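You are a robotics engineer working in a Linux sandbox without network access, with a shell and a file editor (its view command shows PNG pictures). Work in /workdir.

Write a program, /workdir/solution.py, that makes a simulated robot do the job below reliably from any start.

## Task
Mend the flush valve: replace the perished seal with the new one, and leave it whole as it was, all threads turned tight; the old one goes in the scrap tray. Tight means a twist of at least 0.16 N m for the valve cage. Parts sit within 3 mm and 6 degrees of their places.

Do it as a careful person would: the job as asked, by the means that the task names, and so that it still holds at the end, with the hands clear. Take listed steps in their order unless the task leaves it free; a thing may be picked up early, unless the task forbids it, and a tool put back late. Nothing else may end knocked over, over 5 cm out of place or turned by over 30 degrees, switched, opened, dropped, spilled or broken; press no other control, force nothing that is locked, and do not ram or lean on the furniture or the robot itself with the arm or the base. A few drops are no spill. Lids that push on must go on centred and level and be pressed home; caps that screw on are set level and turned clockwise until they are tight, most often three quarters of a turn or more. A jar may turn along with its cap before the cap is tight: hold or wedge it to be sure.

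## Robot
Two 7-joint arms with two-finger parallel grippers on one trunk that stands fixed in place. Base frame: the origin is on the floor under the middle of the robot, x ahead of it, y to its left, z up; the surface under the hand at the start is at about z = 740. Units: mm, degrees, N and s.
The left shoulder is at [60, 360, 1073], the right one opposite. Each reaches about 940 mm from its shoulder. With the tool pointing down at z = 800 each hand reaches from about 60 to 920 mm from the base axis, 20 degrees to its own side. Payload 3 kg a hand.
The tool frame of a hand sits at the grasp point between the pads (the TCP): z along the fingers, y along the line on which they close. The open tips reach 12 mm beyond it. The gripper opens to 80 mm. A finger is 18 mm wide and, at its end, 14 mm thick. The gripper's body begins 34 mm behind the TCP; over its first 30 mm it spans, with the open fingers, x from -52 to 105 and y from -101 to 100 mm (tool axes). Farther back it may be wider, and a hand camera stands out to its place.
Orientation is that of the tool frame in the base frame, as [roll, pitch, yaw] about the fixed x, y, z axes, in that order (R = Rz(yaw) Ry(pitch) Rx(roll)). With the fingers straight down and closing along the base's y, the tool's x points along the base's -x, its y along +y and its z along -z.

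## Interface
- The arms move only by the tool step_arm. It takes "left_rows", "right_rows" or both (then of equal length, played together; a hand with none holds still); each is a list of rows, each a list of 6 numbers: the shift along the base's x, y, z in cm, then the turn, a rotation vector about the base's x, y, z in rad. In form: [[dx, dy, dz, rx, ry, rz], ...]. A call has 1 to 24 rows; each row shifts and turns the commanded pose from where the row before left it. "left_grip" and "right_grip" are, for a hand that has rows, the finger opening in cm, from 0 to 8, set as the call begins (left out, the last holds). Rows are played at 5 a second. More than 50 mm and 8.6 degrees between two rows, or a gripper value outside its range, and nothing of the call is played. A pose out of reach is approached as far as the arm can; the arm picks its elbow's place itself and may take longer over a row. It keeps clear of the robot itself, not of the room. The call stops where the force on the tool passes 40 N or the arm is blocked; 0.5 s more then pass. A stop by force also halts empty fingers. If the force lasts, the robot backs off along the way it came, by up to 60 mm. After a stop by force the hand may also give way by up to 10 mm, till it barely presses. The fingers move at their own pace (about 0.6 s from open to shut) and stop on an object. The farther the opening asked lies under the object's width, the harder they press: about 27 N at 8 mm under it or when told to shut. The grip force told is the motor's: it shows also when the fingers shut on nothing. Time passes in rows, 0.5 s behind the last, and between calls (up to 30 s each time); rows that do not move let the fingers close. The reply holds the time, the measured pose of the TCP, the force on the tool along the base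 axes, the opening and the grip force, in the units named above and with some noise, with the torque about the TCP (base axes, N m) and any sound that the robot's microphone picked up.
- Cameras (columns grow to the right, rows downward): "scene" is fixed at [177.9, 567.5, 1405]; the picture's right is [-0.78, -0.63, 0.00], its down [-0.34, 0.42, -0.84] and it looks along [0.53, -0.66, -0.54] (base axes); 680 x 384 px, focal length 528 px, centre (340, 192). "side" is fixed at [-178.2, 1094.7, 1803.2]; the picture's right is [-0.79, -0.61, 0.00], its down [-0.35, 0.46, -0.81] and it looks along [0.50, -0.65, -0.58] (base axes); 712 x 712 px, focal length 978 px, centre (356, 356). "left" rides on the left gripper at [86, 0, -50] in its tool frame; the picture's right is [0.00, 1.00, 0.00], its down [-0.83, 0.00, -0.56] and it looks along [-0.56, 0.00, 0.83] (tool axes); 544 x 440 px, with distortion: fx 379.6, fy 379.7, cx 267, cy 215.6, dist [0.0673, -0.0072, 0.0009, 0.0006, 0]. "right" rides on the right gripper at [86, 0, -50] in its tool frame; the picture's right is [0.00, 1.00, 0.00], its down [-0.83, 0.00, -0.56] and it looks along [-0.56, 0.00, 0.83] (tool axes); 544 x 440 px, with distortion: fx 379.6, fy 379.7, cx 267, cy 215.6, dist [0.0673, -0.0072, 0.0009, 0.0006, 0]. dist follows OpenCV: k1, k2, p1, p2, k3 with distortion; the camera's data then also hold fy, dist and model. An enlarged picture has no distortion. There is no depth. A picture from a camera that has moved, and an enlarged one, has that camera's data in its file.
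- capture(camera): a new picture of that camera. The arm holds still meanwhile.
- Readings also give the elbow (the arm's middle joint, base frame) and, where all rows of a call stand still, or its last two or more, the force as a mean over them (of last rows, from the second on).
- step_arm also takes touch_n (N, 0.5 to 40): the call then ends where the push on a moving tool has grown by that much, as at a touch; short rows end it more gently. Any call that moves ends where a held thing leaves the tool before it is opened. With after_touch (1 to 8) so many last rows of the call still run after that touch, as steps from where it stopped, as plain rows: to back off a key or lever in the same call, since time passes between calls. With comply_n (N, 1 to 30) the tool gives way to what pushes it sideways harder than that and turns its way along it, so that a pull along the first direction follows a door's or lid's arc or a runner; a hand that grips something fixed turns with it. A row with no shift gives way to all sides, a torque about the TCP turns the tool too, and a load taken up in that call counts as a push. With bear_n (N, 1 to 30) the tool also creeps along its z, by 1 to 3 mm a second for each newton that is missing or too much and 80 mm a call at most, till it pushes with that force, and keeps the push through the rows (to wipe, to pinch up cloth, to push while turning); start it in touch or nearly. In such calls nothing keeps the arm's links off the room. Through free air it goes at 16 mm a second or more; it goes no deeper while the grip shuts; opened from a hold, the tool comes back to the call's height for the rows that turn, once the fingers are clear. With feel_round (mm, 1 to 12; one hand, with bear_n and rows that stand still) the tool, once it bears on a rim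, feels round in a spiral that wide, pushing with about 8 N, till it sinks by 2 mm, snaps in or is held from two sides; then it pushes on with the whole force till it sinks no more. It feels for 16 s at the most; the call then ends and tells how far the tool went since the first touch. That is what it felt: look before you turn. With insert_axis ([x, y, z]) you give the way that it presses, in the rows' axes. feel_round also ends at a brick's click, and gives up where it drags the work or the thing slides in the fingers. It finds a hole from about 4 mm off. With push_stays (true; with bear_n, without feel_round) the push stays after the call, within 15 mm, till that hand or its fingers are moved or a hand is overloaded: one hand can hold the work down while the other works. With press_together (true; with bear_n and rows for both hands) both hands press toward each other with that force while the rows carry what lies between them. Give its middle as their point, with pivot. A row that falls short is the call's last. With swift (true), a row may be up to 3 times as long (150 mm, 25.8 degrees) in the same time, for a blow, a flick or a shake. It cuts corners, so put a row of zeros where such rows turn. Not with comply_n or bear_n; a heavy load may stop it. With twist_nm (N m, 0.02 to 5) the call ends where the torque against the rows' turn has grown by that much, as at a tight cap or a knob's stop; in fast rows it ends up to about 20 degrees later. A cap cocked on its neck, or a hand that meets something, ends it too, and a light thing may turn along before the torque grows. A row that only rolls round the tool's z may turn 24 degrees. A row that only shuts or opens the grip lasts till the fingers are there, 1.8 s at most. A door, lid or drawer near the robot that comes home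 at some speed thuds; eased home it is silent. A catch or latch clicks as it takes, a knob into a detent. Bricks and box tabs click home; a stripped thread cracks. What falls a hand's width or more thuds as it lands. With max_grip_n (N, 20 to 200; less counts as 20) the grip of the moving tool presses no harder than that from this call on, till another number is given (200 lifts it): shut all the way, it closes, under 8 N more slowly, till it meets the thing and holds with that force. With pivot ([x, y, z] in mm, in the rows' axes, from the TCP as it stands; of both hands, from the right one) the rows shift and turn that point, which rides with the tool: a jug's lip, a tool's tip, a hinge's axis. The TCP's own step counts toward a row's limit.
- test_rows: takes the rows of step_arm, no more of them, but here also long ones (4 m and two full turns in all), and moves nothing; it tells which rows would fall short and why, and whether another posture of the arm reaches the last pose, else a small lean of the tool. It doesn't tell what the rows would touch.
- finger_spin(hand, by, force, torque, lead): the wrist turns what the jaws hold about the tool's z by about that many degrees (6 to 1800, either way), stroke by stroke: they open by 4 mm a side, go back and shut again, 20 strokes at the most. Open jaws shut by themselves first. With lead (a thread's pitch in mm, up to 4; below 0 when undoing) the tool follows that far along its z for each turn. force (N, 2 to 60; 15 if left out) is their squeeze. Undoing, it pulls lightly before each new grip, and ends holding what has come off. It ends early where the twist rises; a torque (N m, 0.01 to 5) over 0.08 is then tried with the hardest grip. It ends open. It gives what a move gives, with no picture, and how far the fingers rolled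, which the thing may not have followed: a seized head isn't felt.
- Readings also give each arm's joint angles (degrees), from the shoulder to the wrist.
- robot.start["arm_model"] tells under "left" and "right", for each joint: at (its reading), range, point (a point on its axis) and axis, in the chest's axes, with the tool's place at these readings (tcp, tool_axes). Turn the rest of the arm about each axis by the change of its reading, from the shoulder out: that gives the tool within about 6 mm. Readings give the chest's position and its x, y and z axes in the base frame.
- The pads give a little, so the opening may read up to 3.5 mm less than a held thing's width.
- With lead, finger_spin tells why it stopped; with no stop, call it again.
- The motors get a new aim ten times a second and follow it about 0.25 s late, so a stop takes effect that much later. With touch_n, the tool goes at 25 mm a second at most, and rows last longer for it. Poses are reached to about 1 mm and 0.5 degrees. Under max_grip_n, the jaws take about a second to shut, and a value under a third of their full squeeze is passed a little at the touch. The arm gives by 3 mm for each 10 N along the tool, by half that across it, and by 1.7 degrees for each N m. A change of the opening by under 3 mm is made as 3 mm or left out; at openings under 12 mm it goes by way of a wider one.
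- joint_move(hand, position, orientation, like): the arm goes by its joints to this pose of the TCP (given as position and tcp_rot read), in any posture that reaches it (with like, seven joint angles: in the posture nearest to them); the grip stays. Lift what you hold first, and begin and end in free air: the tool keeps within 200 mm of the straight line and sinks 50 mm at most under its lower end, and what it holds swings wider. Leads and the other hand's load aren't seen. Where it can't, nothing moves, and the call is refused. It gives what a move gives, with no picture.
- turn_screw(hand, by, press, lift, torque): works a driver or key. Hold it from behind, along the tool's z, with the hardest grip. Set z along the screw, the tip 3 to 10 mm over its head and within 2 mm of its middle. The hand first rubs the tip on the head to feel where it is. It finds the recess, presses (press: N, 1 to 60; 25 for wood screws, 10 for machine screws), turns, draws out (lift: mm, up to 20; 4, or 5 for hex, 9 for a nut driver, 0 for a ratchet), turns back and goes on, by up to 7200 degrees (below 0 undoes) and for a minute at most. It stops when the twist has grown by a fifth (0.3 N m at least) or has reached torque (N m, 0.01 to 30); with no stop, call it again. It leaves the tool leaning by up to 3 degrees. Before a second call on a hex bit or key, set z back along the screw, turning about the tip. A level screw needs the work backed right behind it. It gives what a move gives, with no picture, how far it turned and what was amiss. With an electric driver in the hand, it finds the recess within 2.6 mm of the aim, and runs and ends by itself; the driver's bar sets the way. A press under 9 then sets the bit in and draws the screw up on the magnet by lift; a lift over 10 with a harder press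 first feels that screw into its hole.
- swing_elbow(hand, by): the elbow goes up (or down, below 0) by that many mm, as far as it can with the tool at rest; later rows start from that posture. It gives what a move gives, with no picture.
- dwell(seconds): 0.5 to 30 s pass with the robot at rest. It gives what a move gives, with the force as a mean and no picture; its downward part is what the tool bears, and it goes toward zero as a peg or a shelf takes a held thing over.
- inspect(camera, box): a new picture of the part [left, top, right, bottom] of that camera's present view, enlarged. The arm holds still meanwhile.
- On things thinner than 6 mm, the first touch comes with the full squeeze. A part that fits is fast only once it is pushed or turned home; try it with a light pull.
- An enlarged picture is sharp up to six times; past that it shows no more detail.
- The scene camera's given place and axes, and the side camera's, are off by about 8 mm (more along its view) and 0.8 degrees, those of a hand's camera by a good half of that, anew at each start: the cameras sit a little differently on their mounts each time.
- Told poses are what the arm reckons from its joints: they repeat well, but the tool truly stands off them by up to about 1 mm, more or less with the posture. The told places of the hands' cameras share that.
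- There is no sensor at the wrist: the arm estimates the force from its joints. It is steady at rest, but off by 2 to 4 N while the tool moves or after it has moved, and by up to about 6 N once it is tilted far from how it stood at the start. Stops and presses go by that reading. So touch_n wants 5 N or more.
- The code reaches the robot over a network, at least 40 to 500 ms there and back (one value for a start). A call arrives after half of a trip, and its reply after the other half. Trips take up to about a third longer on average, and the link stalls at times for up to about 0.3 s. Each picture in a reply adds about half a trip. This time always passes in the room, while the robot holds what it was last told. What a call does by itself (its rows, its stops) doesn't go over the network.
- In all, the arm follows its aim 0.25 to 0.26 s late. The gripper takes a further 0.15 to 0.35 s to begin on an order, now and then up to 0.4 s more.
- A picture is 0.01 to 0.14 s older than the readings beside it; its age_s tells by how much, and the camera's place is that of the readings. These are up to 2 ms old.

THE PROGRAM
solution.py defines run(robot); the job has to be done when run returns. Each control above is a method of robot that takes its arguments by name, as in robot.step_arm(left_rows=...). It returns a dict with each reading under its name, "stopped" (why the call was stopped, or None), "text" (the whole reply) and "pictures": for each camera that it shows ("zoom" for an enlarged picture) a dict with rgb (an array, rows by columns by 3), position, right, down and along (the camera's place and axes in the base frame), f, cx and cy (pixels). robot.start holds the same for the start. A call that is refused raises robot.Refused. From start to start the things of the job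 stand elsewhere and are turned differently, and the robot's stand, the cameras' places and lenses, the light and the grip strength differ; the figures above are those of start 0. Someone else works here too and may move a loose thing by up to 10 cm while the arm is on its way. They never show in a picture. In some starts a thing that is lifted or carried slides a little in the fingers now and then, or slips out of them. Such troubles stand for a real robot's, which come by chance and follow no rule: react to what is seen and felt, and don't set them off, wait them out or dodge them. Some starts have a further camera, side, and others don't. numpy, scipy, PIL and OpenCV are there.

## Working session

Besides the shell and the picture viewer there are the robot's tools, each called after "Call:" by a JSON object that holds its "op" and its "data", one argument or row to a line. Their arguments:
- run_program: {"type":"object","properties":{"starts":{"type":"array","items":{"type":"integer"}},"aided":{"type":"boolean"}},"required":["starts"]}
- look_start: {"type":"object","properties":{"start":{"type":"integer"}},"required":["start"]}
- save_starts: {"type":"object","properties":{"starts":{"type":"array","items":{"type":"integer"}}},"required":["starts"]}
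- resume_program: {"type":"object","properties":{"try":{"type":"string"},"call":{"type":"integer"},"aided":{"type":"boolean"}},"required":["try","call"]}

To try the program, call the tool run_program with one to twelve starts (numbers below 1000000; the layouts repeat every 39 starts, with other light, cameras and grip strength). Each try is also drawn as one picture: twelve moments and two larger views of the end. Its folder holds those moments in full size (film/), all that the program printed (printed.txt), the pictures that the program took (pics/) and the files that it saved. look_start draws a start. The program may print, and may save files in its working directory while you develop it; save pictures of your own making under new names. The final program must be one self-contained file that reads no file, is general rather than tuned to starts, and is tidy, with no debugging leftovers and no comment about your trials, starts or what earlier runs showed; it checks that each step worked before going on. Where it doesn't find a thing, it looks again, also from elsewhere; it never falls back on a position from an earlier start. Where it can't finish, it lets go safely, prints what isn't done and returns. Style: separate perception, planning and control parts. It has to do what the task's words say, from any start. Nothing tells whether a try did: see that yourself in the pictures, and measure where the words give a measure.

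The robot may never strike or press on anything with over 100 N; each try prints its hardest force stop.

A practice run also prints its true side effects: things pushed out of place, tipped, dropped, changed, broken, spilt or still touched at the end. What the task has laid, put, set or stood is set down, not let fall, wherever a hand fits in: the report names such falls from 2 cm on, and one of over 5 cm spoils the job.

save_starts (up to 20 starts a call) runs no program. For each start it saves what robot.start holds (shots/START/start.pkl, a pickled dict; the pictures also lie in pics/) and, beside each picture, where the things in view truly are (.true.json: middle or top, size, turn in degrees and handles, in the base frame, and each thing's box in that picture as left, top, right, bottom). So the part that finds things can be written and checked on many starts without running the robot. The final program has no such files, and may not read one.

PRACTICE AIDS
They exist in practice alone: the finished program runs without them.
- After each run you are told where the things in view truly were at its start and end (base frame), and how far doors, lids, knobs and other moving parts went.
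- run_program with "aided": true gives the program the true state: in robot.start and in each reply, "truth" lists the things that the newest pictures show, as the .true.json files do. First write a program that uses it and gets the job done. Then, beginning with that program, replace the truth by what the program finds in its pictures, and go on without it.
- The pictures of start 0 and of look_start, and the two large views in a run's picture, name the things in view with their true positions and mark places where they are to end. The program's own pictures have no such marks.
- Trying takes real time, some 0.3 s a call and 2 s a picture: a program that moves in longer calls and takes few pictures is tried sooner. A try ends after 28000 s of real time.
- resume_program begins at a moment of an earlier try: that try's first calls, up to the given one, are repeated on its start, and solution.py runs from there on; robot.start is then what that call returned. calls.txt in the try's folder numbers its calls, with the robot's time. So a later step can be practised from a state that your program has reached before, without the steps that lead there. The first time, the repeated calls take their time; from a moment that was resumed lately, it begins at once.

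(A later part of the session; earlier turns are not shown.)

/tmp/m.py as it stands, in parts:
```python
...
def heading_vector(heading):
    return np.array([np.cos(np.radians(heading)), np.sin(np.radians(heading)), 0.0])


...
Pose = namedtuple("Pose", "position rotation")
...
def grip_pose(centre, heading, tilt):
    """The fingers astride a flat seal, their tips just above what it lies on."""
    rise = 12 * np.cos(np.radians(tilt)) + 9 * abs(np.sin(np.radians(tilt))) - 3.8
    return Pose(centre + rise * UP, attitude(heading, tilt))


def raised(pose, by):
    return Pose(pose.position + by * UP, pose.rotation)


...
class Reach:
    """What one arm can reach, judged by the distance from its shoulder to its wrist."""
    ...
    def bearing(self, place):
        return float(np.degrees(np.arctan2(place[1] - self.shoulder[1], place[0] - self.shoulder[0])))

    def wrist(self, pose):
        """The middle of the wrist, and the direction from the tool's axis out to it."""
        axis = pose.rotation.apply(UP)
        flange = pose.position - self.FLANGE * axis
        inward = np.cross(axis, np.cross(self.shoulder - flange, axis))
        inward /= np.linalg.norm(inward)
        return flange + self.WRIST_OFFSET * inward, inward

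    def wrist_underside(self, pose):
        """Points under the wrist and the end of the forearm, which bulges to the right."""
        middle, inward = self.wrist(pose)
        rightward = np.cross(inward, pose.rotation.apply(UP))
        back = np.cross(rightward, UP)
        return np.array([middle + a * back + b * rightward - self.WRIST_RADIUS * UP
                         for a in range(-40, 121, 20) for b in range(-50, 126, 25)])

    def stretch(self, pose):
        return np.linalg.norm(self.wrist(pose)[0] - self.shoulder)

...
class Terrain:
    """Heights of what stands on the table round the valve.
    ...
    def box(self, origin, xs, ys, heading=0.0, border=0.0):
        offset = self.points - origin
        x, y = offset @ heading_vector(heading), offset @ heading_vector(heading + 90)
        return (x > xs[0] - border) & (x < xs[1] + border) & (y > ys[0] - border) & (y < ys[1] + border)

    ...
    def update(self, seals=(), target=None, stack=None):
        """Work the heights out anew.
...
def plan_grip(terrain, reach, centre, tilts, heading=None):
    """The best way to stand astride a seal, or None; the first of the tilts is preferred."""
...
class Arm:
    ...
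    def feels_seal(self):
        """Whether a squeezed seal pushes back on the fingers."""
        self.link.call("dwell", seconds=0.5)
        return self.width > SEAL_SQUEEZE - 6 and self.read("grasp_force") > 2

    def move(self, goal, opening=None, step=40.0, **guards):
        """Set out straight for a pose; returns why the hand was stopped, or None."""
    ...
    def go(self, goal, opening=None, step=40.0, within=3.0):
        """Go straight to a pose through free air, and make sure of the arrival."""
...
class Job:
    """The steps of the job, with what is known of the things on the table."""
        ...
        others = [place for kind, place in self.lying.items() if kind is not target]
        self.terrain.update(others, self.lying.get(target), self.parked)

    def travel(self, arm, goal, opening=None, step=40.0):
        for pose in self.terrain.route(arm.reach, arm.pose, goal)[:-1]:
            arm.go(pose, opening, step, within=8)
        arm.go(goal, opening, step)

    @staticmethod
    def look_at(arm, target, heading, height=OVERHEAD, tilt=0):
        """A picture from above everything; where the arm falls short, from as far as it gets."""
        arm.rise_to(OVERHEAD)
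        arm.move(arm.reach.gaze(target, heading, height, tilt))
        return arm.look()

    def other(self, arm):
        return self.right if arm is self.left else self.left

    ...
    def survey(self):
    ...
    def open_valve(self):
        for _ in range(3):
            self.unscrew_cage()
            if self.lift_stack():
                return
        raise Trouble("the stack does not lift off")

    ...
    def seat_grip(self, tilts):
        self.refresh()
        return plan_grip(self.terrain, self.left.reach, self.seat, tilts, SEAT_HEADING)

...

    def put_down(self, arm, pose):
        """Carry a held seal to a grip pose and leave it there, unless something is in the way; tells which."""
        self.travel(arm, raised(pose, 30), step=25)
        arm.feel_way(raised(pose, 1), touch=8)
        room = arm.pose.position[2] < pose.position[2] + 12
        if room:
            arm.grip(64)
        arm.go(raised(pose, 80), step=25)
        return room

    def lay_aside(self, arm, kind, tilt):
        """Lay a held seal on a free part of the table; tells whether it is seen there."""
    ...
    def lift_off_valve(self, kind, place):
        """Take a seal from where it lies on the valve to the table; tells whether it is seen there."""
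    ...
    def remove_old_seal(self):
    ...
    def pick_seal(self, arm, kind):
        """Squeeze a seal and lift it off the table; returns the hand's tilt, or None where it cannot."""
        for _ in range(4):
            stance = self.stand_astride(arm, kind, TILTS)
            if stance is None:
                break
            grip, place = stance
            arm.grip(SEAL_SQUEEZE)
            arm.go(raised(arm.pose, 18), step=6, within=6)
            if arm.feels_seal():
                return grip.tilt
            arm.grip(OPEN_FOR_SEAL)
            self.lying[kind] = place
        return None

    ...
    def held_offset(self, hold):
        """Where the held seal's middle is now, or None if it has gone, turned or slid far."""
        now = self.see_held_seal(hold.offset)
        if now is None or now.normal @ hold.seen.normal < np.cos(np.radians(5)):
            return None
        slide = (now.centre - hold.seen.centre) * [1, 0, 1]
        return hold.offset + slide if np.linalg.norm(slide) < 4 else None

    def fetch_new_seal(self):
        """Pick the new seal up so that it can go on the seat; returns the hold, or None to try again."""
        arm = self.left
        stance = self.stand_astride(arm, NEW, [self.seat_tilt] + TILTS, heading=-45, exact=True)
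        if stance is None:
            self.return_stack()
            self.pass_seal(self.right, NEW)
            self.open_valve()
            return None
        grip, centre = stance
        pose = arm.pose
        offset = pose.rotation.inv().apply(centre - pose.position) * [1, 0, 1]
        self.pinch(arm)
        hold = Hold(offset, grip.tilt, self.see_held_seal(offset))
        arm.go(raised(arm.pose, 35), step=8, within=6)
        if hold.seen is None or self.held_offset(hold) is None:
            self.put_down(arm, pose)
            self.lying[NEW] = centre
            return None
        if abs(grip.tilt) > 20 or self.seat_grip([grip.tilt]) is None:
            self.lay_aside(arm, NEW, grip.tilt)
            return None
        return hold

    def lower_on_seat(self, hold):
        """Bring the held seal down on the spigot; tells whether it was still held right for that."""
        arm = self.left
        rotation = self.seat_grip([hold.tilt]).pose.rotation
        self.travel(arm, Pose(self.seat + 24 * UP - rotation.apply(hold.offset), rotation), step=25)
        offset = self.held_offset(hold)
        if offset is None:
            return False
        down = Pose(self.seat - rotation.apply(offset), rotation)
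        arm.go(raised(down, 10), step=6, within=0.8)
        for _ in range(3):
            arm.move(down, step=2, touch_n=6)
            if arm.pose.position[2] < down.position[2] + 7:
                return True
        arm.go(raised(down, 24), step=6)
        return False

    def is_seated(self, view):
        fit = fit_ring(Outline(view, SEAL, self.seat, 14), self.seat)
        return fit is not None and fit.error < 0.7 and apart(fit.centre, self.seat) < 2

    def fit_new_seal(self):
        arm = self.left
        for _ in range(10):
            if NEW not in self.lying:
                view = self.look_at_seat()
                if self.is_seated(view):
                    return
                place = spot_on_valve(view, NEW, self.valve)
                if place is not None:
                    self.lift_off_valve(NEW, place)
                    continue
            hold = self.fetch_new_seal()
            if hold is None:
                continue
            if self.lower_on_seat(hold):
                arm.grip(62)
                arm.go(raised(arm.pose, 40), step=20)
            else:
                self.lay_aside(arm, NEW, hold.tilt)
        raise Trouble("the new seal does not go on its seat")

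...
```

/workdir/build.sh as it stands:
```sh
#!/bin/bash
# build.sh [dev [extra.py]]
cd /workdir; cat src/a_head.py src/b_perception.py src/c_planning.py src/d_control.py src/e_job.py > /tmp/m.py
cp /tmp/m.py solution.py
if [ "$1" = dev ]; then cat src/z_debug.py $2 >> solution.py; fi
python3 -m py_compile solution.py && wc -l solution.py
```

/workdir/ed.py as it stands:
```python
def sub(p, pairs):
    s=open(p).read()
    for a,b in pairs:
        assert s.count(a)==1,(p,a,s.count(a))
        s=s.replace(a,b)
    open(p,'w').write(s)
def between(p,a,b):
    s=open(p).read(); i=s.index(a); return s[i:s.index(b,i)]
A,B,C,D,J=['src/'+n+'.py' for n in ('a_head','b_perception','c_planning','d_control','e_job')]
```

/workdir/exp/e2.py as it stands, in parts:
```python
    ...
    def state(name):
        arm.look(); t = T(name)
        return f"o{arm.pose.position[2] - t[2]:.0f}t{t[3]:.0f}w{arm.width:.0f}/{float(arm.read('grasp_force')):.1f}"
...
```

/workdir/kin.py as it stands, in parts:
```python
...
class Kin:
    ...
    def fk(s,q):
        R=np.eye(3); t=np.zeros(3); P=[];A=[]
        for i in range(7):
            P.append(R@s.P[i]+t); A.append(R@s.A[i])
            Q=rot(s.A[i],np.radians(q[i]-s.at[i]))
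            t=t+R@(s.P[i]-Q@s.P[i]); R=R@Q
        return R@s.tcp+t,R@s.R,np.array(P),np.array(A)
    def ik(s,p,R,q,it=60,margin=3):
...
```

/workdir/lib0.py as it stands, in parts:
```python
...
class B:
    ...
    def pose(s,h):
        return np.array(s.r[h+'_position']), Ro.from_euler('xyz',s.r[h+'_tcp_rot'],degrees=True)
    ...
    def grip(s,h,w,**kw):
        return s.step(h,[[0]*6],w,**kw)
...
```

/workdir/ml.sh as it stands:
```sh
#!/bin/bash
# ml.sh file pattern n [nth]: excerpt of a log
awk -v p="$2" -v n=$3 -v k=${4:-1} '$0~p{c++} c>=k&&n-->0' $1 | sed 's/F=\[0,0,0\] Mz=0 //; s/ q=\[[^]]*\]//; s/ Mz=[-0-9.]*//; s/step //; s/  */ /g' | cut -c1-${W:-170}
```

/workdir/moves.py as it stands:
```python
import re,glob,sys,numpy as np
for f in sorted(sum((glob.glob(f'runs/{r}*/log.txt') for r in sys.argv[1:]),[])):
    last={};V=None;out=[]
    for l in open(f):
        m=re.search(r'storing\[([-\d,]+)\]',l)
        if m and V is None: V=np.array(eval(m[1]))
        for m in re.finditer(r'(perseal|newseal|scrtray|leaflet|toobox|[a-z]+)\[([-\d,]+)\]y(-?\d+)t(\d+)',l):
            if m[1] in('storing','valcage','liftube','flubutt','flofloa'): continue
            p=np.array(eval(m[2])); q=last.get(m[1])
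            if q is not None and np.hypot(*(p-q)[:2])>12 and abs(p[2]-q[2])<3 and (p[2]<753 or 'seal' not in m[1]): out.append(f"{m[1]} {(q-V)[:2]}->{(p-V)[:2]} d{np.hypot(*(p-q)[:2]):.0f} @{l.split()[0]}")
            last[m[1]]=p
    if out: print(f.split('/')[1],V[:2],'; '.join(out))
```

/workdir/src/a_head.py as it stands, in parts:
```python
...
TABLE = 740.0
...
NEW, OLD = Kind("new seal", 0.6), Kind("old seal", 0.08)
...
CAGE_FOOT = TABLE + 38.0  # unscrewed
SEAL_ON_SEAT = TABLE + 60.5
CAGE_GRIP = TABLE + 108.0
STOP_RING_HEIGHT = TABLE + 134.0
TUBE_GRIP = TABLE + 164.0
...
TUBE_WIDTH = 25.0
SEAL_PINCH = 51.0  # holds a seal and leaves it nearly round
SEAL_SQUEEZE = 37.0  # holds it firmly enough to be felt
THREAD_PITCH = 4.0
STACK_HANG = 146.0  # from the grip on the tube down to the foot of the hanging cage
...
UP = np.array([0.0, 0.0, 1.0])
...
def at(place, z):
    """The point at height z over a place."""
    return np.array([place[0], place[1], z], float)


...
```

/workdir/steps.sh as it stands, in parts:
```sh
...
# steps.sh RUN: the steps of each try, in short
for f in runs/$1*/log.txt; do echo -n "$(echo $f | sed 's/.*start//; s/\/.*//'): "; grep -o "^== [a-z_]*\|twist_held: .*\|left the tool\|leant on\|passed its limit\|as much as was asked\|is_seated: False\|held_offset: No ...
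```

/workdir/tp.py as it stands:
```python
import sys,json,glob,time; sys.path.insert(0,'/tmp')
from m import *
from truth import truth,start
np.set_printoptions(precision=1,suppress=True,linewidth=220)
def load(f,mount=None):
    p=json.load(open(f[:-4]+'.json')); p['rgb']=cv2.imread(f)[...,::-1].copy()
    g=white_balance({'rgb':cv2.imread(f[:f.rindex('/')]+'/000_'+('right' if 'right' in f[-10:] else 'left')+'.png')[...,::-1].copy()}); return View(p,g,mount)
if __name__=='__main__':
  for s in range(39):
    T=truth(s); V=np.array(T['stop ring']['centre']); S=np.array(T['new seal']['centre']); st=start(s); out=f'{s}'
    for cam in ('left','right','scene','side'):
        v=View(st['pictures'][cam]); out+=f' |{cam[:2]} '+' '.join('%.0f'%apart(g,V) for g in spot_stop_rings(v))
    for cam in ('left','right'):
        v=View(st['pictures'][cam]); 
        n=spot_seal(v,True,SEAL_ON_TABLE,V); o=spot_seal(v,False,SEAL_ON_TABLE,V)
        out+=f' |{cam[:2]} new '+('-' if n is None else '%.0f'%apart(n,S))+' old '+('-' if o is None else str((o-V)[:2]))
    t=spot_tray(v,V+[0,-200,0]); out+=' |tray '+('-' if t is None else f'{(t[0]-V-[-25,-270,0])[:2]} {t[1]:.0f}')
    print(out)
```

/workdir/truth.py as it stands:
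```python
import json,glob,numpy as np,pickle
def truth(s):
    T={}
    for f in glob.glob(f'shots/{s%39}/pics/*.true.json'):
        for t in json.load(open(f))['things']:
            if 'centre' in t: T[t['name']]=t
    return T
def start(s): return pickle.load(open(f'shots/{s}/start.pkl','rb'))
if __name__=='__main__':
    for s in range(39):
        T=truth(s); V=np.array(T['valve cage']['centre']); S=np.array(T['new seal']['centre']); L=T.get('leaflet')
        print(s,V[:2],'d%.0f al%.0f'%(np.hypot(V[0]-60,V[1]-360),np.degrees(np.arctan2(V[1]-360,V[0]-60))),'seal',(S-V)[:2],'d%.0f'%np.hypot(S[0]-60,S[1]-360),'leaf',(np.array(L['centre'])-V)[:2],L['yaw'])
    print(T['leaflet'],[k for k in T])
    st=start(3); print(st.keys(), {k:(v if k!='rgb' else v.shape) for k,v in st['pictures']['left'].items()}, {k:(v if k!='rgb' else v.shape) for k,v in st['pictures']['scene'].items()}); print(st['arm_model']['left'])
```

Call:
{"op": "resume_program", "data": {
  "try": "023_start218",
  "call": 140,
  "aided": true
}}

```text
start 218: the program ran to its end; ended at 307 s after 4 calls; force stops 0; side effects: fv button is still touched; picture: runs/030_start218/film.png
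truly, at the start (base frame, mm): new seal middle [743.0, -89.0, 744.0], turned 0.0 degrees; lift tube middle [610.0, -20.0, 856.0], turned -90.0 degrees; stop ring middle [610.0, -20.0, 874.0], turned -90.0 degrees; flush button middle [610.0, -20.0, 916.0], turned -90.0 degrees; valve cage middle [610.0, -20.0, 819.0], turned -90.0 degrees; perished seal middle [610.0, -20.0, 800.0], turned -90.0 degrees; scrap tray top [585.0, -290.0, 744.0], turned -90.0 degrees; scrap tray middle [585.0, -290.0, 752.0], turned -90.0 degrees; leaflet middle [921.0, 65.0, 873.0], turned -93.0 degrees; tool box lid middle [954.0, -470.0, 907.0], turned to -0.0 degrees (shut 0.0, open 105.0)
truly, at the end (base frame, mm): new seal middle [717.0, -143.0, 744.0], turned -1.0 degrees; lift tube middle [610.0, -19.0, 854.0], turned -90.0 degrees; stop ring middle [610.0, -20.0, 880.0], turned 113.0 degrees; flush button middle [610.0, -18.0, 914.0], turned -90.0 degrees; valve cage middle [610.0, -20.0, 825.0], turned 114.0 degrees; perished seal middle [466.0, 10.0, 744.0], turned -123.0 degrees; scrap tray top [585.0, -290.0, 744.0], turned -90.0 degrees; scrap tray middle [585.0, -290.0, 752.0], turned -90.0 degrees; leaflet middle [921.0, 65.0, 873.0], turned -93.0 degrees; tool box middle [955.0, -470.0, 801.0], turned -90.0 degrees; tool box lid middle [954.0, -470.0, 907.0], turned to -0.0 degrees (shut 0.0, open 105.0)
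truly, parts that move: tool box lid turns from 0 (shut) to 105 (open) degrees: -0 at the start, -0 to -0 on the way, -0 at the end
[324.9, -219.0, 1202.0] [32.6, 52.6, -16.6, 89.2, 20.3, 40.7, -11.8] [718.4, -142.8, 757.1]
```

```bash
cd /workdir && ls runs/030_start218; python3 - <<'EOF'
import cv2,glob,numpy as np
im=[cv2.resize(cv2.imread(f),(560,560)) for f in sorted(glob.glob('runs/030_start218/z_*.png'))]
cv2.imwrite('/tmp/a.png',np.hstack(im))
EOF
sed -n 1,40p kin.py
```

```text
calls.txt
film
film.png
pics
printed.txt
solution.py
z_scene.png
z_side.png
import numpy as np, pickle
from scipy.spatial.transform import Rotation as Ro
from lib0 import toolR
def rot(a,t):
    K=np.array([[0,-a[2],a[1]],[a[2],0,-a[0]],[-a[1],a[0],0]])
    return np.eye(3)+np.sin(t)*K+(1-np.cos(t))*K@K
class Kin:
    def __init__(s,start,h):
        m=start['arm_model'][h]; c=np.array(start['chest position'])
        s.at=np.array(m['at']); s.rng=np.array(m['range']); s.P=np.array(m['point'])+c
        s.A=np.array(m['axis']); s.A/=np.linalg.norm(s.A,axis=1)[:,None]
        s.tcp=np.array(m['tcp'])+c; s.R=np.array(m['tool_axes']).T
    def fk(s,q):
        R=np.eye(3); t=np.zeros(3); P=[];A=[]
        for i in range(7):
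            P.append(R@s.P[i]+t); A.append(R@s.A[i])
            Q=rot(s.A[i],np.radians(q[i]-s.at[i]))
            t=t+R@(s.P[i]-Q@s.P[i]); R=R@Q
        return R@s.tcp+t,R@s.R,np.array(P),np.array(A)
    def ik(s,p,R,q,it=60,margin=3):
        q=np.array(q,float)
        for _ in range(it):
            t,Q,P,A=s.fk(q)
            e=np.r_[(p-t)/300,Ro.from_matrix(R@Q.T).as_rotvec()]
            if np.linalg.norm(e)<1e-3: return q
            J=np.vstack([np.cross(A,t-P).T/300,A.T])
            dq=J.T@np.linalg.solve(J@J.T+1e-3*np.eye(6),e)
            dq*=min(1,0.3/np.abs(dq).max())
            q=np.clip(q+np.degrees(dq),s.rng[:,0]+margin,s.rng[:,1]-margin)
        return None
```

View /tmp/a.png

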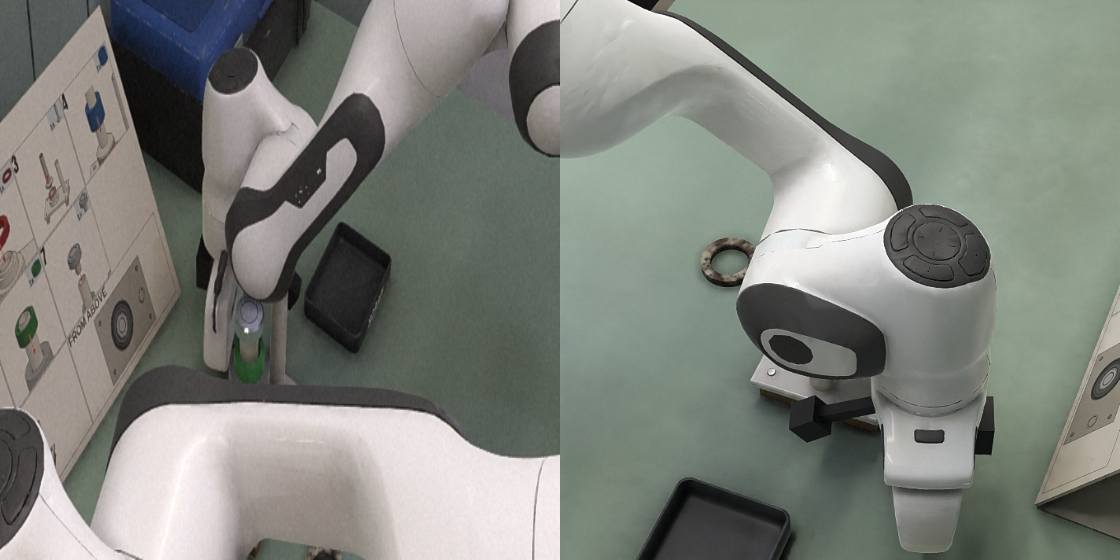

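```bash
cd /workdir && grep -h "leant on" runs/0[12]*/log.txt /dev/null -H | sed 's/runs.//; s/.log.txt//; s/ F=[^ ]* Mz=[^ ]* w=[^ ]*//' | cut -c1-190 | awk -F: '!s[$1]++'; python3 - <<'EOF'
import numpy as np
from kin import Kin
from truth import start
st=start(23)
for h,q in (('right',[32.6,52.6,-16.6,89.2,20.3,40.7,-11.8]),('left',[0,40,0,100,0,50,0])):
    k=Kin(st,h); t,R,P,A=k.fk(q); print(h,t.round(),'\n',P[3:].round(),'\n',A[3:].round(2))
EOF
```

```text
022_start179:[104] 206.2 step l n8 p=[736.9,-87.3,774.0] h=-168.4 tl=18.4 q=[35,67,1,59,-21,42,-119] the left forearm leant on something, up to 47 N | hardest press of base, trunk or arm so 
023_start218:[140] 304.1 step r n8 p=[718.1,-142.9,757.2] h=18.5 tl=0.4 q=[33,53,-17,89,20,41,-12] the right forearm leant on something, up to 15 N liftube[610,-20,854]y-90t1 flofloa[610,-19
right [ 719. -142.  758.] 
 [[ 325. -219. 1202.]
 [ 630. -153.  964.]
 [ 630. -153.  964.]
 [ 718. -143.  858.]] 
 [[-0.37  0.9  -0.23]
 [ 0.65  0.08 -0.75]
 [-0.12  0.99  0.  ]
 [ 0.01  0.   -1.  ]]
left [687. 360. 802.] 
 [[ 326.  360. 1262.]
 [ 636.  360. 1021.]
 [ 636.  360. 1021.]
 [ 704.  360.  900.]] 
 [[-0.    1.    0.  ]
 [-0.64 -0.    0.77]
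 [ 0.    1.    0.  ]
 [ 0.17 -0.    0.98]]
```

```bash
cd /workdir && ls start0/pics shots/0 shots/0/pics 2>/dev/null | head -30
```

```text
shots/0:
pics
start.pkl

shots/0/pics:
000_left.json
000_left.png
000_left.true.json
000_right.json
000_right.png
000_right.true.json
000_scene.json
000_scene.png
000_scene.true.json
000_side.json
000_side.png
000_side.true.json

start0/pics:
000_left.json
000_left.png
000_right.json
000_right.png
000_scene.json
000_scene.png
000_side.json
000_side.png
```

View /workdir/start0/pics/000_side.png

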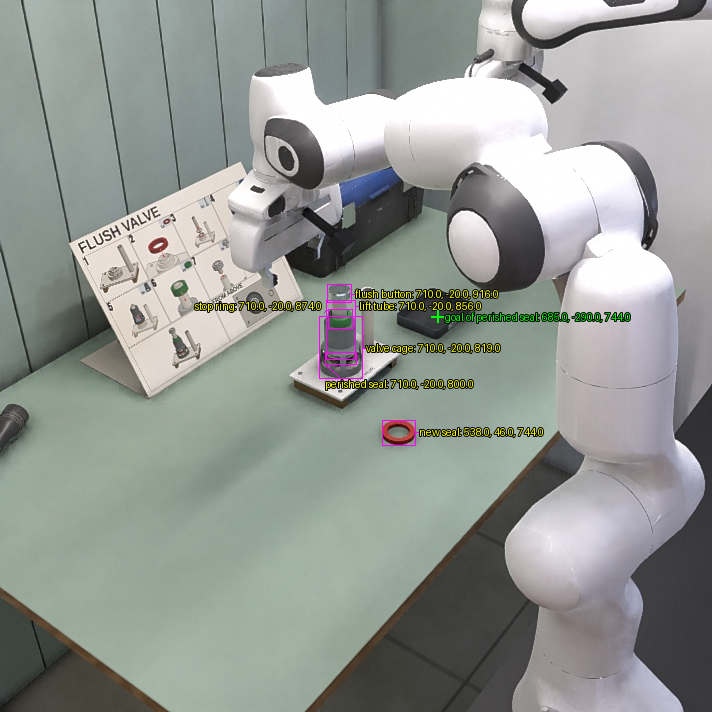

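```bash
cd /workdir && python3 - <<'EOF'
from ed import *
sub(C,[('''        """Points under the wrist and the end of the forearm, which bulges to the right."""
        middle, inward = self.wrist(pose)
        rightward = np.cross(inward, pose.rotation.apply(UP))
        back = np.cross(rightward, UP)
        return np.array([middle + a * back + b * rightward - self.WRIST_RADIUS * UP
                         for a in range(-40, 121, 20) for b in range(-50, 126, 25)])
''','''        """Points under the wrist and the end of the forearm, which bulges toward the other arm."""
        middle, inward = self.wrist(pose)
        rightward = np.cross(inward, pose.rotation.apply(UP))
        back = np.cross(rightward, UP)
        return np.array([middle + a * back + b * self.side * rightward - self.WRIST_RADIUS * UP
                         for a in range(-40, 121, 20) for b in range(-50, 126, 25)])
''')])
sub(A,[('''SEAL_PINCH = 51.0  # holds a seal and leaves it nearly round
SEAL_SQUEEZE = 37.0  # holds it firmly enough to be felt
''','''SEAL_SQUEEZE = 37.0  # holds a seal firmly enough to be felt
'''),
('''SEAL_ON_SEAT = TABLE + 60.5
''','''SEAL_ON_SEAT = TABLE + 60.5
SEAL_ON_SPIGOT = TABLE + 67.0  # squeezed, it rests on top
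''')])
sub(J,[(between(J,'''    @staticmethod
    def pinch''','    def put_down'),''),
('''        self.pinch(arm)
''','''        arm.grip(SEAL_SQUEEZE)
'''),
(between(J,'    def lower_on_seat','    def is_seated'),'''    def lower_on_seat(self, hold):
        """Set the seal on the spigot, where it springs round and drops home; tells whether it was held right."""
        arm = self.left
        rotation = self.seat_grip([hold.tilt]).pose.rotation
        self.travel(arm, Pose(self.seat + 24 * UP - rotation.apply(hold.offset), rotation), step=25)
        offset = self.held_offset(hold)
        if offset is None:
            return False
        down = Pose(at(self.seat, SEAL_ON_SPIGOT) - rotation.apply(offset), rotation)
        arm.go(raised(down, 3), step=6, within=0.8)
        arm.move(down, step=2, touch_n=6)
        arm.grip(62)
        arm.go(raised(arm.pose, 40), step=20)
        return True

'''),
('''            if hold is None:
                continue
            if self.lower_on_seat(hold):
                arm.grip(62)
                arm.go(raised(arm.pose, 40), step=20)
            else:
                self.lay_aside(arm, NEW, hold.tilt)
''','''            if hold is not None and not self.lower_on_seat(hold) and arm.feels_seal():
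                self.lay_aside(arm, NEW, hold.tilt)
''')])
EOF
cat > exp/capture_range.py <<'EOF'


def dev_run(robot):
    job = Job(robot); job.survey(); job.open_valve(); job.remove_old_seal()
    arm = job.left; lower = Job.lower_on_seat; state = {}
    def biased(self, hold):
        b = state.pop('bias', (0, 0))
        ok = lower(self, hold._replace(offset=hold.offset)) if b == (0, 0) else None
        if ok is None:
            held = Job.held_offset
            Job.held_offset = lambda s, h: (lambda o: None if o is None else o - np.array([b[0], b[1], 0]))(held(s, h))
            try: ok = lower(self, hold)
            finally: Job.held_offset = held
        state['n'] = state.get('n', 0) + 1
        return ok
    Job.lower_on_seat = biased
    seated = Job.is_seated
    def noted(self, view):
        r = seated(self, view); state.setdefault('seen', []).append(int(r)); return r
    Job.is_seated = noted
    for b in [(0, 0), (1.5, 0), (-1.5, 0), (0, 1.5), (0, -1.5), (2.5, 0), (-2.5, 0), (0, 2.5)]:
        state.clear(); state['bias'] = b
        job.fit_new_seal()
        print(b, state['seen'], end='; ')
        for _ in range(3):
            if job.lift_off_valve(NEW, job.seat): break
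EOF
./build.sh dev exp/capture_range.py; grep -n "pinch\|PINCH" src/*.py
```

```text
1561 solution.py
```

Call:
{"op": "run_program", "data": {
  "starts": [226,211,202],
  "aided": true
}}

```text
start 226: the program ran to its end; ended at 601 s after 438 calls; force stops 0; side effects: fv tube is still touched; picture: runs/031_start226/film.png
truly, at the start (base frame, mm): new seal middle [666.0, 120.0, 744.0], turned 10.0 degrees; lift tube middle [610.0, -20.0, 856.0], turned -90.0 degrees; stop ring middle [610.0, -20.0, 874.0], turned -90.0 degrees; flush button middle [610.0, -20.0, 916.0], turned -90.0 degrees; valve cage middle [610.0, -20.0, 819.0], turned -90.0 degrees; perished seal middle [610.0, -20.0, 800.0], turned -90.0 degrees; scrap tray top [585.0, -290.0, 744.0], turned -90.0 degrees; scrap tray middle [585.0, -290.0, 752.0], turned -90.0 degrees; leaflet middle [888.0, 79.0, 873.0], turned -100.0 degrees
truly, at the end (base frame, mm): new seal middle [580.0, 129.0, 744.0], turned 26.0 degrees; lift tube middle [500.0, -190.0, 836.0], turned -105.0 degrees; stop ring middle [500.0, -190.0, 842.0], turned 100.0 degrees; flush button middle [500.0, -190.0, 896.0], turned -105.0 degrees; valve cage middle [500.0, -190.0, 787.0], turned 105.0 degrees; perished seal middle [465.0, 10.0, 744.0], turned -122.0 degrees; scrap tray top [585.0, -290.0, 744.0], turned -90.0 degrees; scrap tray middle [585.0, -290.0, 752.0], turned -90.0 degrees; leaflet middle [888.0, 79.0, 873.0], turned -100.0 degrees
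(0, 0) [1]; (1.5, 0) [1]; (-1.5, 0) [1]; (0, 1.5) [1]; (0, -1.5) [1]; (2.5, 0) [1]; (-2.5, 0) [1]; (0, 2.5) [1];

start 211: the program ran to its end; ended at 663 s after 418 calls; force stops 0; side effects: fv tube is still touched; picture: runs/031_start211/film.png
truly, at the start (base frame, mm): new seal middle [585.0, 258.0, 744.0], turned -88.0 degrees; lift tube middle [660.0, 30.0, 856.0], turned -90.0 degrees; stop ring middle [660.0, 30.0, 874.0], turned -90.0 degrees; flush button middle [660.0, 30.0, 916.0], turned -90.0 degrees; valve cage middle [660.0, 30.0, 819.0], turned -90.0 degrees; perished seal middle [660.0, 30.0, 800.0], turned -90.0 degrees; scrap tray top [635.0, -240.0, 744.0], turned -90.0 degrees; scrap tray middle [635.0, -240.0, 752.0], turned -90.0 degrees
truly, at the end (base frame, mm): new seal middle [630.0, 180.0, 744.0], turned 97.0 degrees; lift tube middle [511.0, -240.0, 837.0], turned -105.0 degrees; stop ring middle [511.0, -240.0, 842.0], turned 96.0 degrees; flush button middle [510.0, -240.0, 897.0], turned -105.0 degrees; valve cage middle [511.0, -240.0, 787.0], turned 98.0 degrees; perished seal middle [514.0, 31.0, 744.0], turned -66.0 degrees; scrap tray top [635.0, -240.0, 744.0], turned -90.0 degrees; scrap tray middle [635.0, -240.0, 752.0], turned -90.0 degrees; leaflet middle [987.0, 155.0, 873.0], turned -89.0 degrees
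(0, 0) [1]; (1.5, 0) [1]; (-1.5, 0) [1]; (0, 1.5) [1]; (0, -1.5) [1]; (2.5, 0) [1]; (-2.5, 0) [1]; (0, 2.5) [1];

start 202: the program ran to its end; ended at 640 s after 484 calls; force stops 0; side effects: fv tube is still touched; picture: runs/031_start202/film.png
truly, at the start (base frame, mm): new seal middle [770.0, 97.0, 744.0], turned 94.0 degrees; lift tube middle [760.0, -70.0, 856.0], turned -90.0 degrees; stop ring middle [760.0, -70.0, 874.0], turned -90.0 degrees; flush button middle [760.0, -70.0, 916.0], turned -90.0 degrees; valve cage middle [760.0, -70.0, 819.0], turned -90.0 degrees; perished seal middle [760.0, -70.0, 800.0], turned -90.0 degrees; scrap tray top [735.0, -340.0, 744.0], turned -90.0 degrees; scrap tray middle [735.0, -340.0, 752.0], turned -90.0 degrees
truly, at the end (base frame, mm): new seal middle [678.0, 81.0, 744.0], turned 85.0 degrees; lift tube middle [610.0, -340.0, 837.0], turned -105.0 degrees; stop ring middle [610.0, -340.0, 842.0], turned 99.0 degrees; flush button middle [610.0, -340.0, 897.0], turned -105.0 degrees; valve cage middle [610.0, -340.0, 787.0], turned 99.0 degrees; perished seal middle [616.0, -71.0, 744.0], turned -82.0 degrees; scrap tray top [735.0, -340.0, 744.0], turned -90.0 degrees; scrap tray middle [735.0, -340.0, 752.0], turned -90.0 degrees; leaflet middle [1047.0, -21.0, 873.0], turned -87.0 degrees
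(0, 0) [1]; (1.5, 0) [1]; (-1.5, 0) [1]; (0, 1.5) [1]; (0, -1.5) [1]; (2.5, 0) [1]; (-2.5, 0) [1]; (0, 2.5) [0, 1];
```

```bash
cd /workdir && for s in 226 211 202; do grep -c "held_offset: None\|leant on\|passed its limit" runs/031_start$s/log.txt; grep "held_offset\|-> fetch_new_seal" runs/031_start$s/log.txt | sed 's/ *-> //; s/held_offset: //; s/fetch_new_seal: /F/; s/  */ /g' | head -9 | tr '\n' ' ' | cut -c1-520; echo; done; W=200 ./ml.sh runs/031_start202/log.txt "== lower_on_seat" 16 1 | cut -c1-170
```

```text
1
[-1.57 0. 9.92] F([-0.07 0. 8.43],0,F[1.81 0.26 7.01]lean178.9e0.35) [-1.27 0. 9.97] [-0.48 0. 9.18] F([-0.61 0. 9.08],0,F[-0.52 0.01 9.64]lean179.9e0.09) [-0.31 0. 9.18] [-0.39 0. 9.04] F([-0.4 0. 9.31],0,F[-0.17 -0.26 9.27]lean179.0e0.09) [-0.59 0. 9.33] 

0
[0.09 0. 8.78] F([0.08 0. 8.38],0,F[0.64 0.38 8. ]lean179.6e0.09) [0.16 0. 8.14] [-0.21 0. 8.21] F([0.17 0. 7.82],0,F[ 0.35 -0.08 8.13]lean179.7e0.09) [-0.07 0. 8.3 ] [-1.32 -0. 9.87] F([-0.08 -0. 8.67],0,F[1.09 0.18 8.16]lean179.0e0.16) [-1.22 0. 10.05] 

2
[1.83 0. 9.99] F([ 1.83 -0. 9.88],12,F[3.08 0.16 9.48]lean167.8e0.11) [ 2.05 0. 10.24] [ 2.71 0. 10.58] F([ 2.9 0. 10.69],12,F[ 4.46 0.24 10.19]lean167.4e0.10) [ 2.7 0. 10.75] [ 2.36 0. 11.07] F([ 2.39 0. 10.91],12,F[ 4.03 0.26 10.12]lean167.2e0.11) None 

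== lower_on_seat (call 112, t=199.7)
 -> plan_grip: G[760.04 -69.67 810.31]h-57t12
[113] 201.2 l n2 p=[770.7,97.0,834.5] h=-45.3 tl=11.7 F=[-0.3,1.2,-0.5] w=38.4/6.8 newseal[771,97,825]y91t0 liftube[610,-340,836]y-105t1 flubutt[611,-340,896]y-105t1
[114] 203.3 l n7 p=[759.6,-69.2,834.8] h=-56.6 tl=12.0 F=[-0.8,1.2,-1.0] w=38.4/6.9 newseal[760,-69,825]y80t0 liftube[610,-340,837]y-105t1 flubutt[610,-340,897]y-105t1
[116] 204.4 capt l n0 p=[759.9,-69.3,834.9] h=-56.6 tl=12.1 F=[-1.2,2.0,-0.3] w=38.4/6.8 
 -> fit_ring: F[759.52 -68.17 824.58]lean0.7e0.16
 -> held_offset: [ 2.05 0. 10.24]
[117] 205.7 l n3 p=[760.4,-69.7,821.1] h=-56.6 tl=12.1 F=[-0.7,1.2,0.1] w=38.4/6.6 newseal[760,-70,811]y80t0
[118] 206.8 l n2 p=[760.3,-69.8,816.9] h=-56.6 tl=11.8 F=[-2.4,0.3,-0.2] w=38.4/7.0 newseal[760,-70,807]y80t0
[119] 208.0 l n1 g62.0 p=[760.3,-69.8,816.8] h=-56.6 tl=11.7 F=[-1.8,0.5,-1.0] w=62.6/0.0 newseal[760,-70,800]y81t0
[120] 209.1 l n3 p=[760.2,-69.8,856.8] h=-56.6 tl=11.7 F=[-0.8,1.4,-0.1] w=62.6/0.1 
 -> lower_on_seat: True
 -> plan_grip: G[760.04 -69.67 810.31]h-57t12
[121] 210.6 l n1 g69.0 p=[760.1,-69.2,885.4] h=-56.6 tl=12.1 F=[-0.5,0.6,0.2] w=69.5/0.1 
[123] 211.6 capt l n0 p=[760.0,-69.2,885.2] h=-56.6 tl=12.0 F=[-0.5,0.6,0.4] w=69.5/0.0 
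 -> fit_ring: F[759.78 -69.77 800.5 ]lean0.0e0.31
```

```bash
cd /workdir && export OMP_NUM_THREADS=1 OPENBLAS_NUM_THREADS=1 && cat > sweep.py <<'EOF'
import sys,numpy as np,importlib.util,collections
from truth import truth
spec=importlib.util.spec_from_file_location('sol','/tmp/m.py'); S=importlib.util.module_from_spec(spec); spec.loader.exec_module(S)
L,R=S.Reach(np.array([60,360,1073.])),S.Reach(np.array([60,-360,1073.]))
rng=np.random.default_rng(0)
for s in map(int,sys.argv[1:]):
    T=truth(s); V=np.r_[T['stop ring']['centre'][:2],740.]; N=np.r_[T['new seal']['centre'][:2],744.5]
    t=S.Terrain(V); t.bare[:]=True; t.bare&=~t.box(V+[-25,-270,0],(-50,50),(-65,65))
    park=(V+[-150,-270,0] if V[0]>620 else V+[-110,-170,0],-15.)
    c=collections.Counter(); bad=[]
    for r in (55,100):
      for a in range(0,360,45):
        p=N+r*S.heading_vector(a); d=p-V
        if -58-45<d[0]<58+45 and -116-45<d[1]<62+45: continue
        t.update([V+[-145,0,4.5]],p,park); g=S.plan_grip(t,L,p,S.TILTS,-45)
        if g: c['L']+=1; continue
        t.update([V+[-145,0,4.5]],p,None); g=S.plan_grip(t,R,p,S.TILTS)
        if g: c['R']+=1; bad.append(f"R{d[:2].round()}t{g.tilt}")
        else: c['none']+=1; bad.append(f"NONE{d[:2].round()}")
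    print(s,V[:2],(N-V)[:2],dict(c),' '.join(bad),flush=True)
EOF
timeout 560 python3 sweep.py $(seq 0 38) | grep "R\|NONE"
```

```text
9 [610.  80.] [-103.   64.] {'L': 8, 'R': 3} R[-103.    9.]t0 R[-174.   -7.]t0 R[-103.  -36.]t0
13 [760.  80.] [-152.  -57.] {'L': 10, 'R': 2} R[-223. -128.]t0 R[-152. -157.]t0
18 [660.  30.] [-173.  -30.] {'L': 12, 'R': 1} R[-173. -130.]t0
23 [610. -20.] [133. -69.] {'R': 5, 'L': 4, 'none': 1} R[188. -69.]t18 R[ 133. -124.]t-10 R[ 172. -108.]t-10 NONE[233. -69.] R[ 133. -169.]t0 R[ 204. -140.]t0
29 [760. -20.] [ 87. 120.] {'none': 5, 'L': 7} NONE[142. 120.] NONE[126.  81.] NONE[187. 120.] NONE[158. 191.] NONE[158.  49.]
```

```bash
cd /workdir && export OMP_NUM_THREADS=1 && python3 - <<'EOF'
import sys,numpy as np,importlib.util
spec=importlib.util.spec_from_file_location('sol','/tmp/m.py'); S=importlib.util.module_from_spec(spec); spec.loader.exec_module(S)
L=S.Reach(np.array([60,360,1073.])); R=S.Reach(np.array([60,-360,1073.]))
from truth import start
from kin import Kin
st=start(29); print(st['arm_model']['left']['point'][0],st['chest position']); k=Kin(st,'left')
for p in ([847,100],[902,100],[886,61],[947,100],[918,29],[843,-89]):
    p=np.r_[p,744.5]; b=L.bearing(p)
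    print(p,[(t,round(L.stretch(S.grip_pose(p,b+(180 if t<0 else 0),t)))) for t in (18,28,-28,-38,-48,-58)],[(t,k.ik(*(lambda g:(g.position,g.rotation.as_matrix()))(S.grip_pose(p,b+180,t)),[-10,70,0,30,0,40,-150],it=200) is not None) for t in (-38,-48,-58)])
EOF
for s in 226 202; do grep -B3 -A3 "held_offset: None" runs/031_start$s/log.txt | sed 's/ q=\[[^]]*\]//; s/ Mz=[^ ]*//; s/step //' | cut -c1-150; done
```

```text
[60.0, 360.0, 0.0] [-0.1, 0.1, 1073.1]
[847.  100.  744.5] [(18, 697), (28, 677), (-28, 677), (-38, 666), (-48, 663), (-58, 670)] [(-38, True), (-48, True), (-58, True)]
[902.  100.  744.5] [(18, 748), (28, 728), (-28, 728), (-38, 715), (-48, 712), (-58, 717)] [(-38, True), (-48, True), (-58, True)]
[886.   61.  744.5] [(18, 746), (28, 725), (-28, 725), (-38, 713), (-48, 709), (-58, 715)] [(-38, True), (-48, True), (-58, True)]
[947.  100.  744.5] [(18, 791), (28, 770), (-28, 770), (-38, 757), (-48, 752), (-58, 757)] [(-38, False), (-48, False), (-58, False)]
[918.   29.  744.5] [(18, 786), (28, 765), (-28, 765), (-38, 752), (-48, 748), (-58, 753)] [(-38, False), (-48, False), (-58, False)]
[843.  -89.  744.5] [(18, 769), (28, 749), (-28, 749), (-38, 736), (-48, 732), (-58, 737)] [(-38, False), (-48, False), (-58, False)]
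[308] 443.9 l n1 p=[609.1,-20.8,833.4] h=-54.6 tl=0.1 F=[-0.2,-0.2,-0.3] w=38.4/5.6  newseal[609,-20,820]y20t0
[310] 445.0 capt l n0 p=[609.1,-20.8,833.3] h=-54.6 tl=0.1 F=[-0.2,-0.2,-0.3] w=38.4/5.6  
   -> fit_ring: F[609.6  -20.62 820.5 ]lean0.2e0.15
   -> held_offset: None
   -> lower_on_seat: False
== lay_aside (call 311, t=446.3)
   -> plan_grip: G[580.12 129.49 752.7 ]h-49t0
[188] 291.0 l n7 p=[760.8,-69.4,835.4] h=-56.5 tl=12.2 F=[-0.7,1.5,-0.5] w=38.4/6.9  newseal[760,-69,820]y78t3
[190] 292.1 capt l n0 p=[760.9,-69.3,835.7] h=-56.5 tl=12.3 F=[-0.4,1.4,-0.5] w=38.4/6.8  newseal[761,-69,820]y78t3
   -> fit_ring: F[760.55 -68.19 820.45]lean2.8e0.11
   -> held_offset: None
   -> lower_on_seat: False
== lay_aside (call 191, t=293.3)
   -> plan_grip: G[679.96  80.38 754.31]h-49t12
--
[325] 452.3 l n7 p=[760.3,-70.9,835.9] h=-56.5 tl=12.2 F=[-0.8,1.5,-2.0] w=38.4/6.1  newseal[760,-71,822]y78t2 liftube[610,-340,837]y-105t0 flubutt[61
[327] 453.3 capt l n0 p=[760.7,-70.4,835.2] h=-56.4 tl=12.4 F=[-0.8,0.7,-1.5] w=38.4/6.2  newseal[760,-70,821]y78t2 flubutt[611,-340,897]y-105t0
   -> fit_ring: F[759.69 -68.93 821.28]lean1.6e0.10
   -> held_offset: None
   -> lower_on_seat: False
== lay_aside (call 328, t=454.6)
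   -> plan_grip: G[679.96  80.38 754.31]h-49t12
```

```bash
cd /workdir && python3 moves.py 015 016 017 018 019 020 021 022 023 031 2>&1 | grep newseal | sort -u -t_ -k2 | cut -c1-110
```

```text
022_start174 [660  30] newseal [-173  -30]->[-116   -9] d61 @[115]
022_start185 [760 -20] newseal [ 87 120]->[ -3 165] d101 @[101]
023_start218 [610 -20] newseal [133 -69]->[ 108 -120] d57 @[103]
```

```bash
cd /workdir && export OMP_NUM_THREADS=1 && cat seatpics.py | head -30; ls runs/031_start202/pics | head -12 | tr '\n' ' '; grep -m2 "calibrate" runs/031_start202/log.txt | cut -c1-200
```

```text
# list pictures taken near the seat, with the seals' true places
import re,glob,sys
from tp import *
def pics(run):
    L=open(f'{run}/log.txt').read().split('\n'); st={}; caps=[]
    for l in L:
        for m in re.finditer(r'(perseal|newseal|valcage|storing)\[([-\d,]+)\]y(-?\d+)t(\d+)',l): st[m[1]]=np.r_[[float(x) for x in m[2].split(',')],float(m[4])]
        m=re.match(r'   -> calibrate: \[([^]]*)\]\[([^]]*)\]',l)
        if m and caps: st['mount'+caps[-1][0]]=np.r_[np.fromstring(m[1],sep=' '),np.radians(np.fromstring(m[2],sep=' '))]
        m=re.match(r'\[(\d+)\].* capt (\w) n0 p=\[([-\d.,]+)\]',l)
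        if m: caps.append((m[2],np.array([float(x) for x in m[3].split(',')]),dict(st)))
    fs=[f for f in sorted(glob.glob(run+'/pics/*.png')) if '/000_' not in f]
    return [(f,)+c for f,c in zip(fs,caps)]
if __name__=='__main__':
  for run in sorted(sum((glob.glob(f'runs/{r}*') for r in sys.argv[1:]),[])):
    P=pics(run)
    if not P: continue
    V=at(next(c[3]['storing'] for c in P if 'storing' in c[3]),TABLE); out=[]
    for f,h,p,st in P:
        if h=='l' and apart(p,V)<15 and 865<p[2]<900 and apart(st['storing'],V)>50:
            v=load(f,st['mountl']); o=''
            for k,n in ((OLD,'perseal'),(NEW,'newseal')):
                r=spot_on_valve(v,k,V); on=apart(st[n],V)<70
                if on or r is not None: o+=f"{n[0]}{'t%d'%st[n][3] if on else 'FALSE'}"+('MISS' if r is None else str((r-st[n][:3]).round().astype(int)).replace('  ',' '))
            out.append(f[f.rindex('/')+1:][:3]+':'+(o or '-'))
    if out: print(run[5:],' '.join(out))
000_left.json 000_left.png 000_right.json 000_right.png 000_scene.json 000_scene.png 000_side.json 000_side.png 005_left.json 005_left.png 008_left.json 008_left.png    -> calibrate: [ 1.72 -2.52 -2.84][ 0.15 -0.04  0.  ] [760.26 -69.36 873.96]x2
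   -> calibrate: [ 1.27 -0.26 -3.8 ][ 0.56 -0.03 -0.08] [759.96 -69.62 874.18]x5
```

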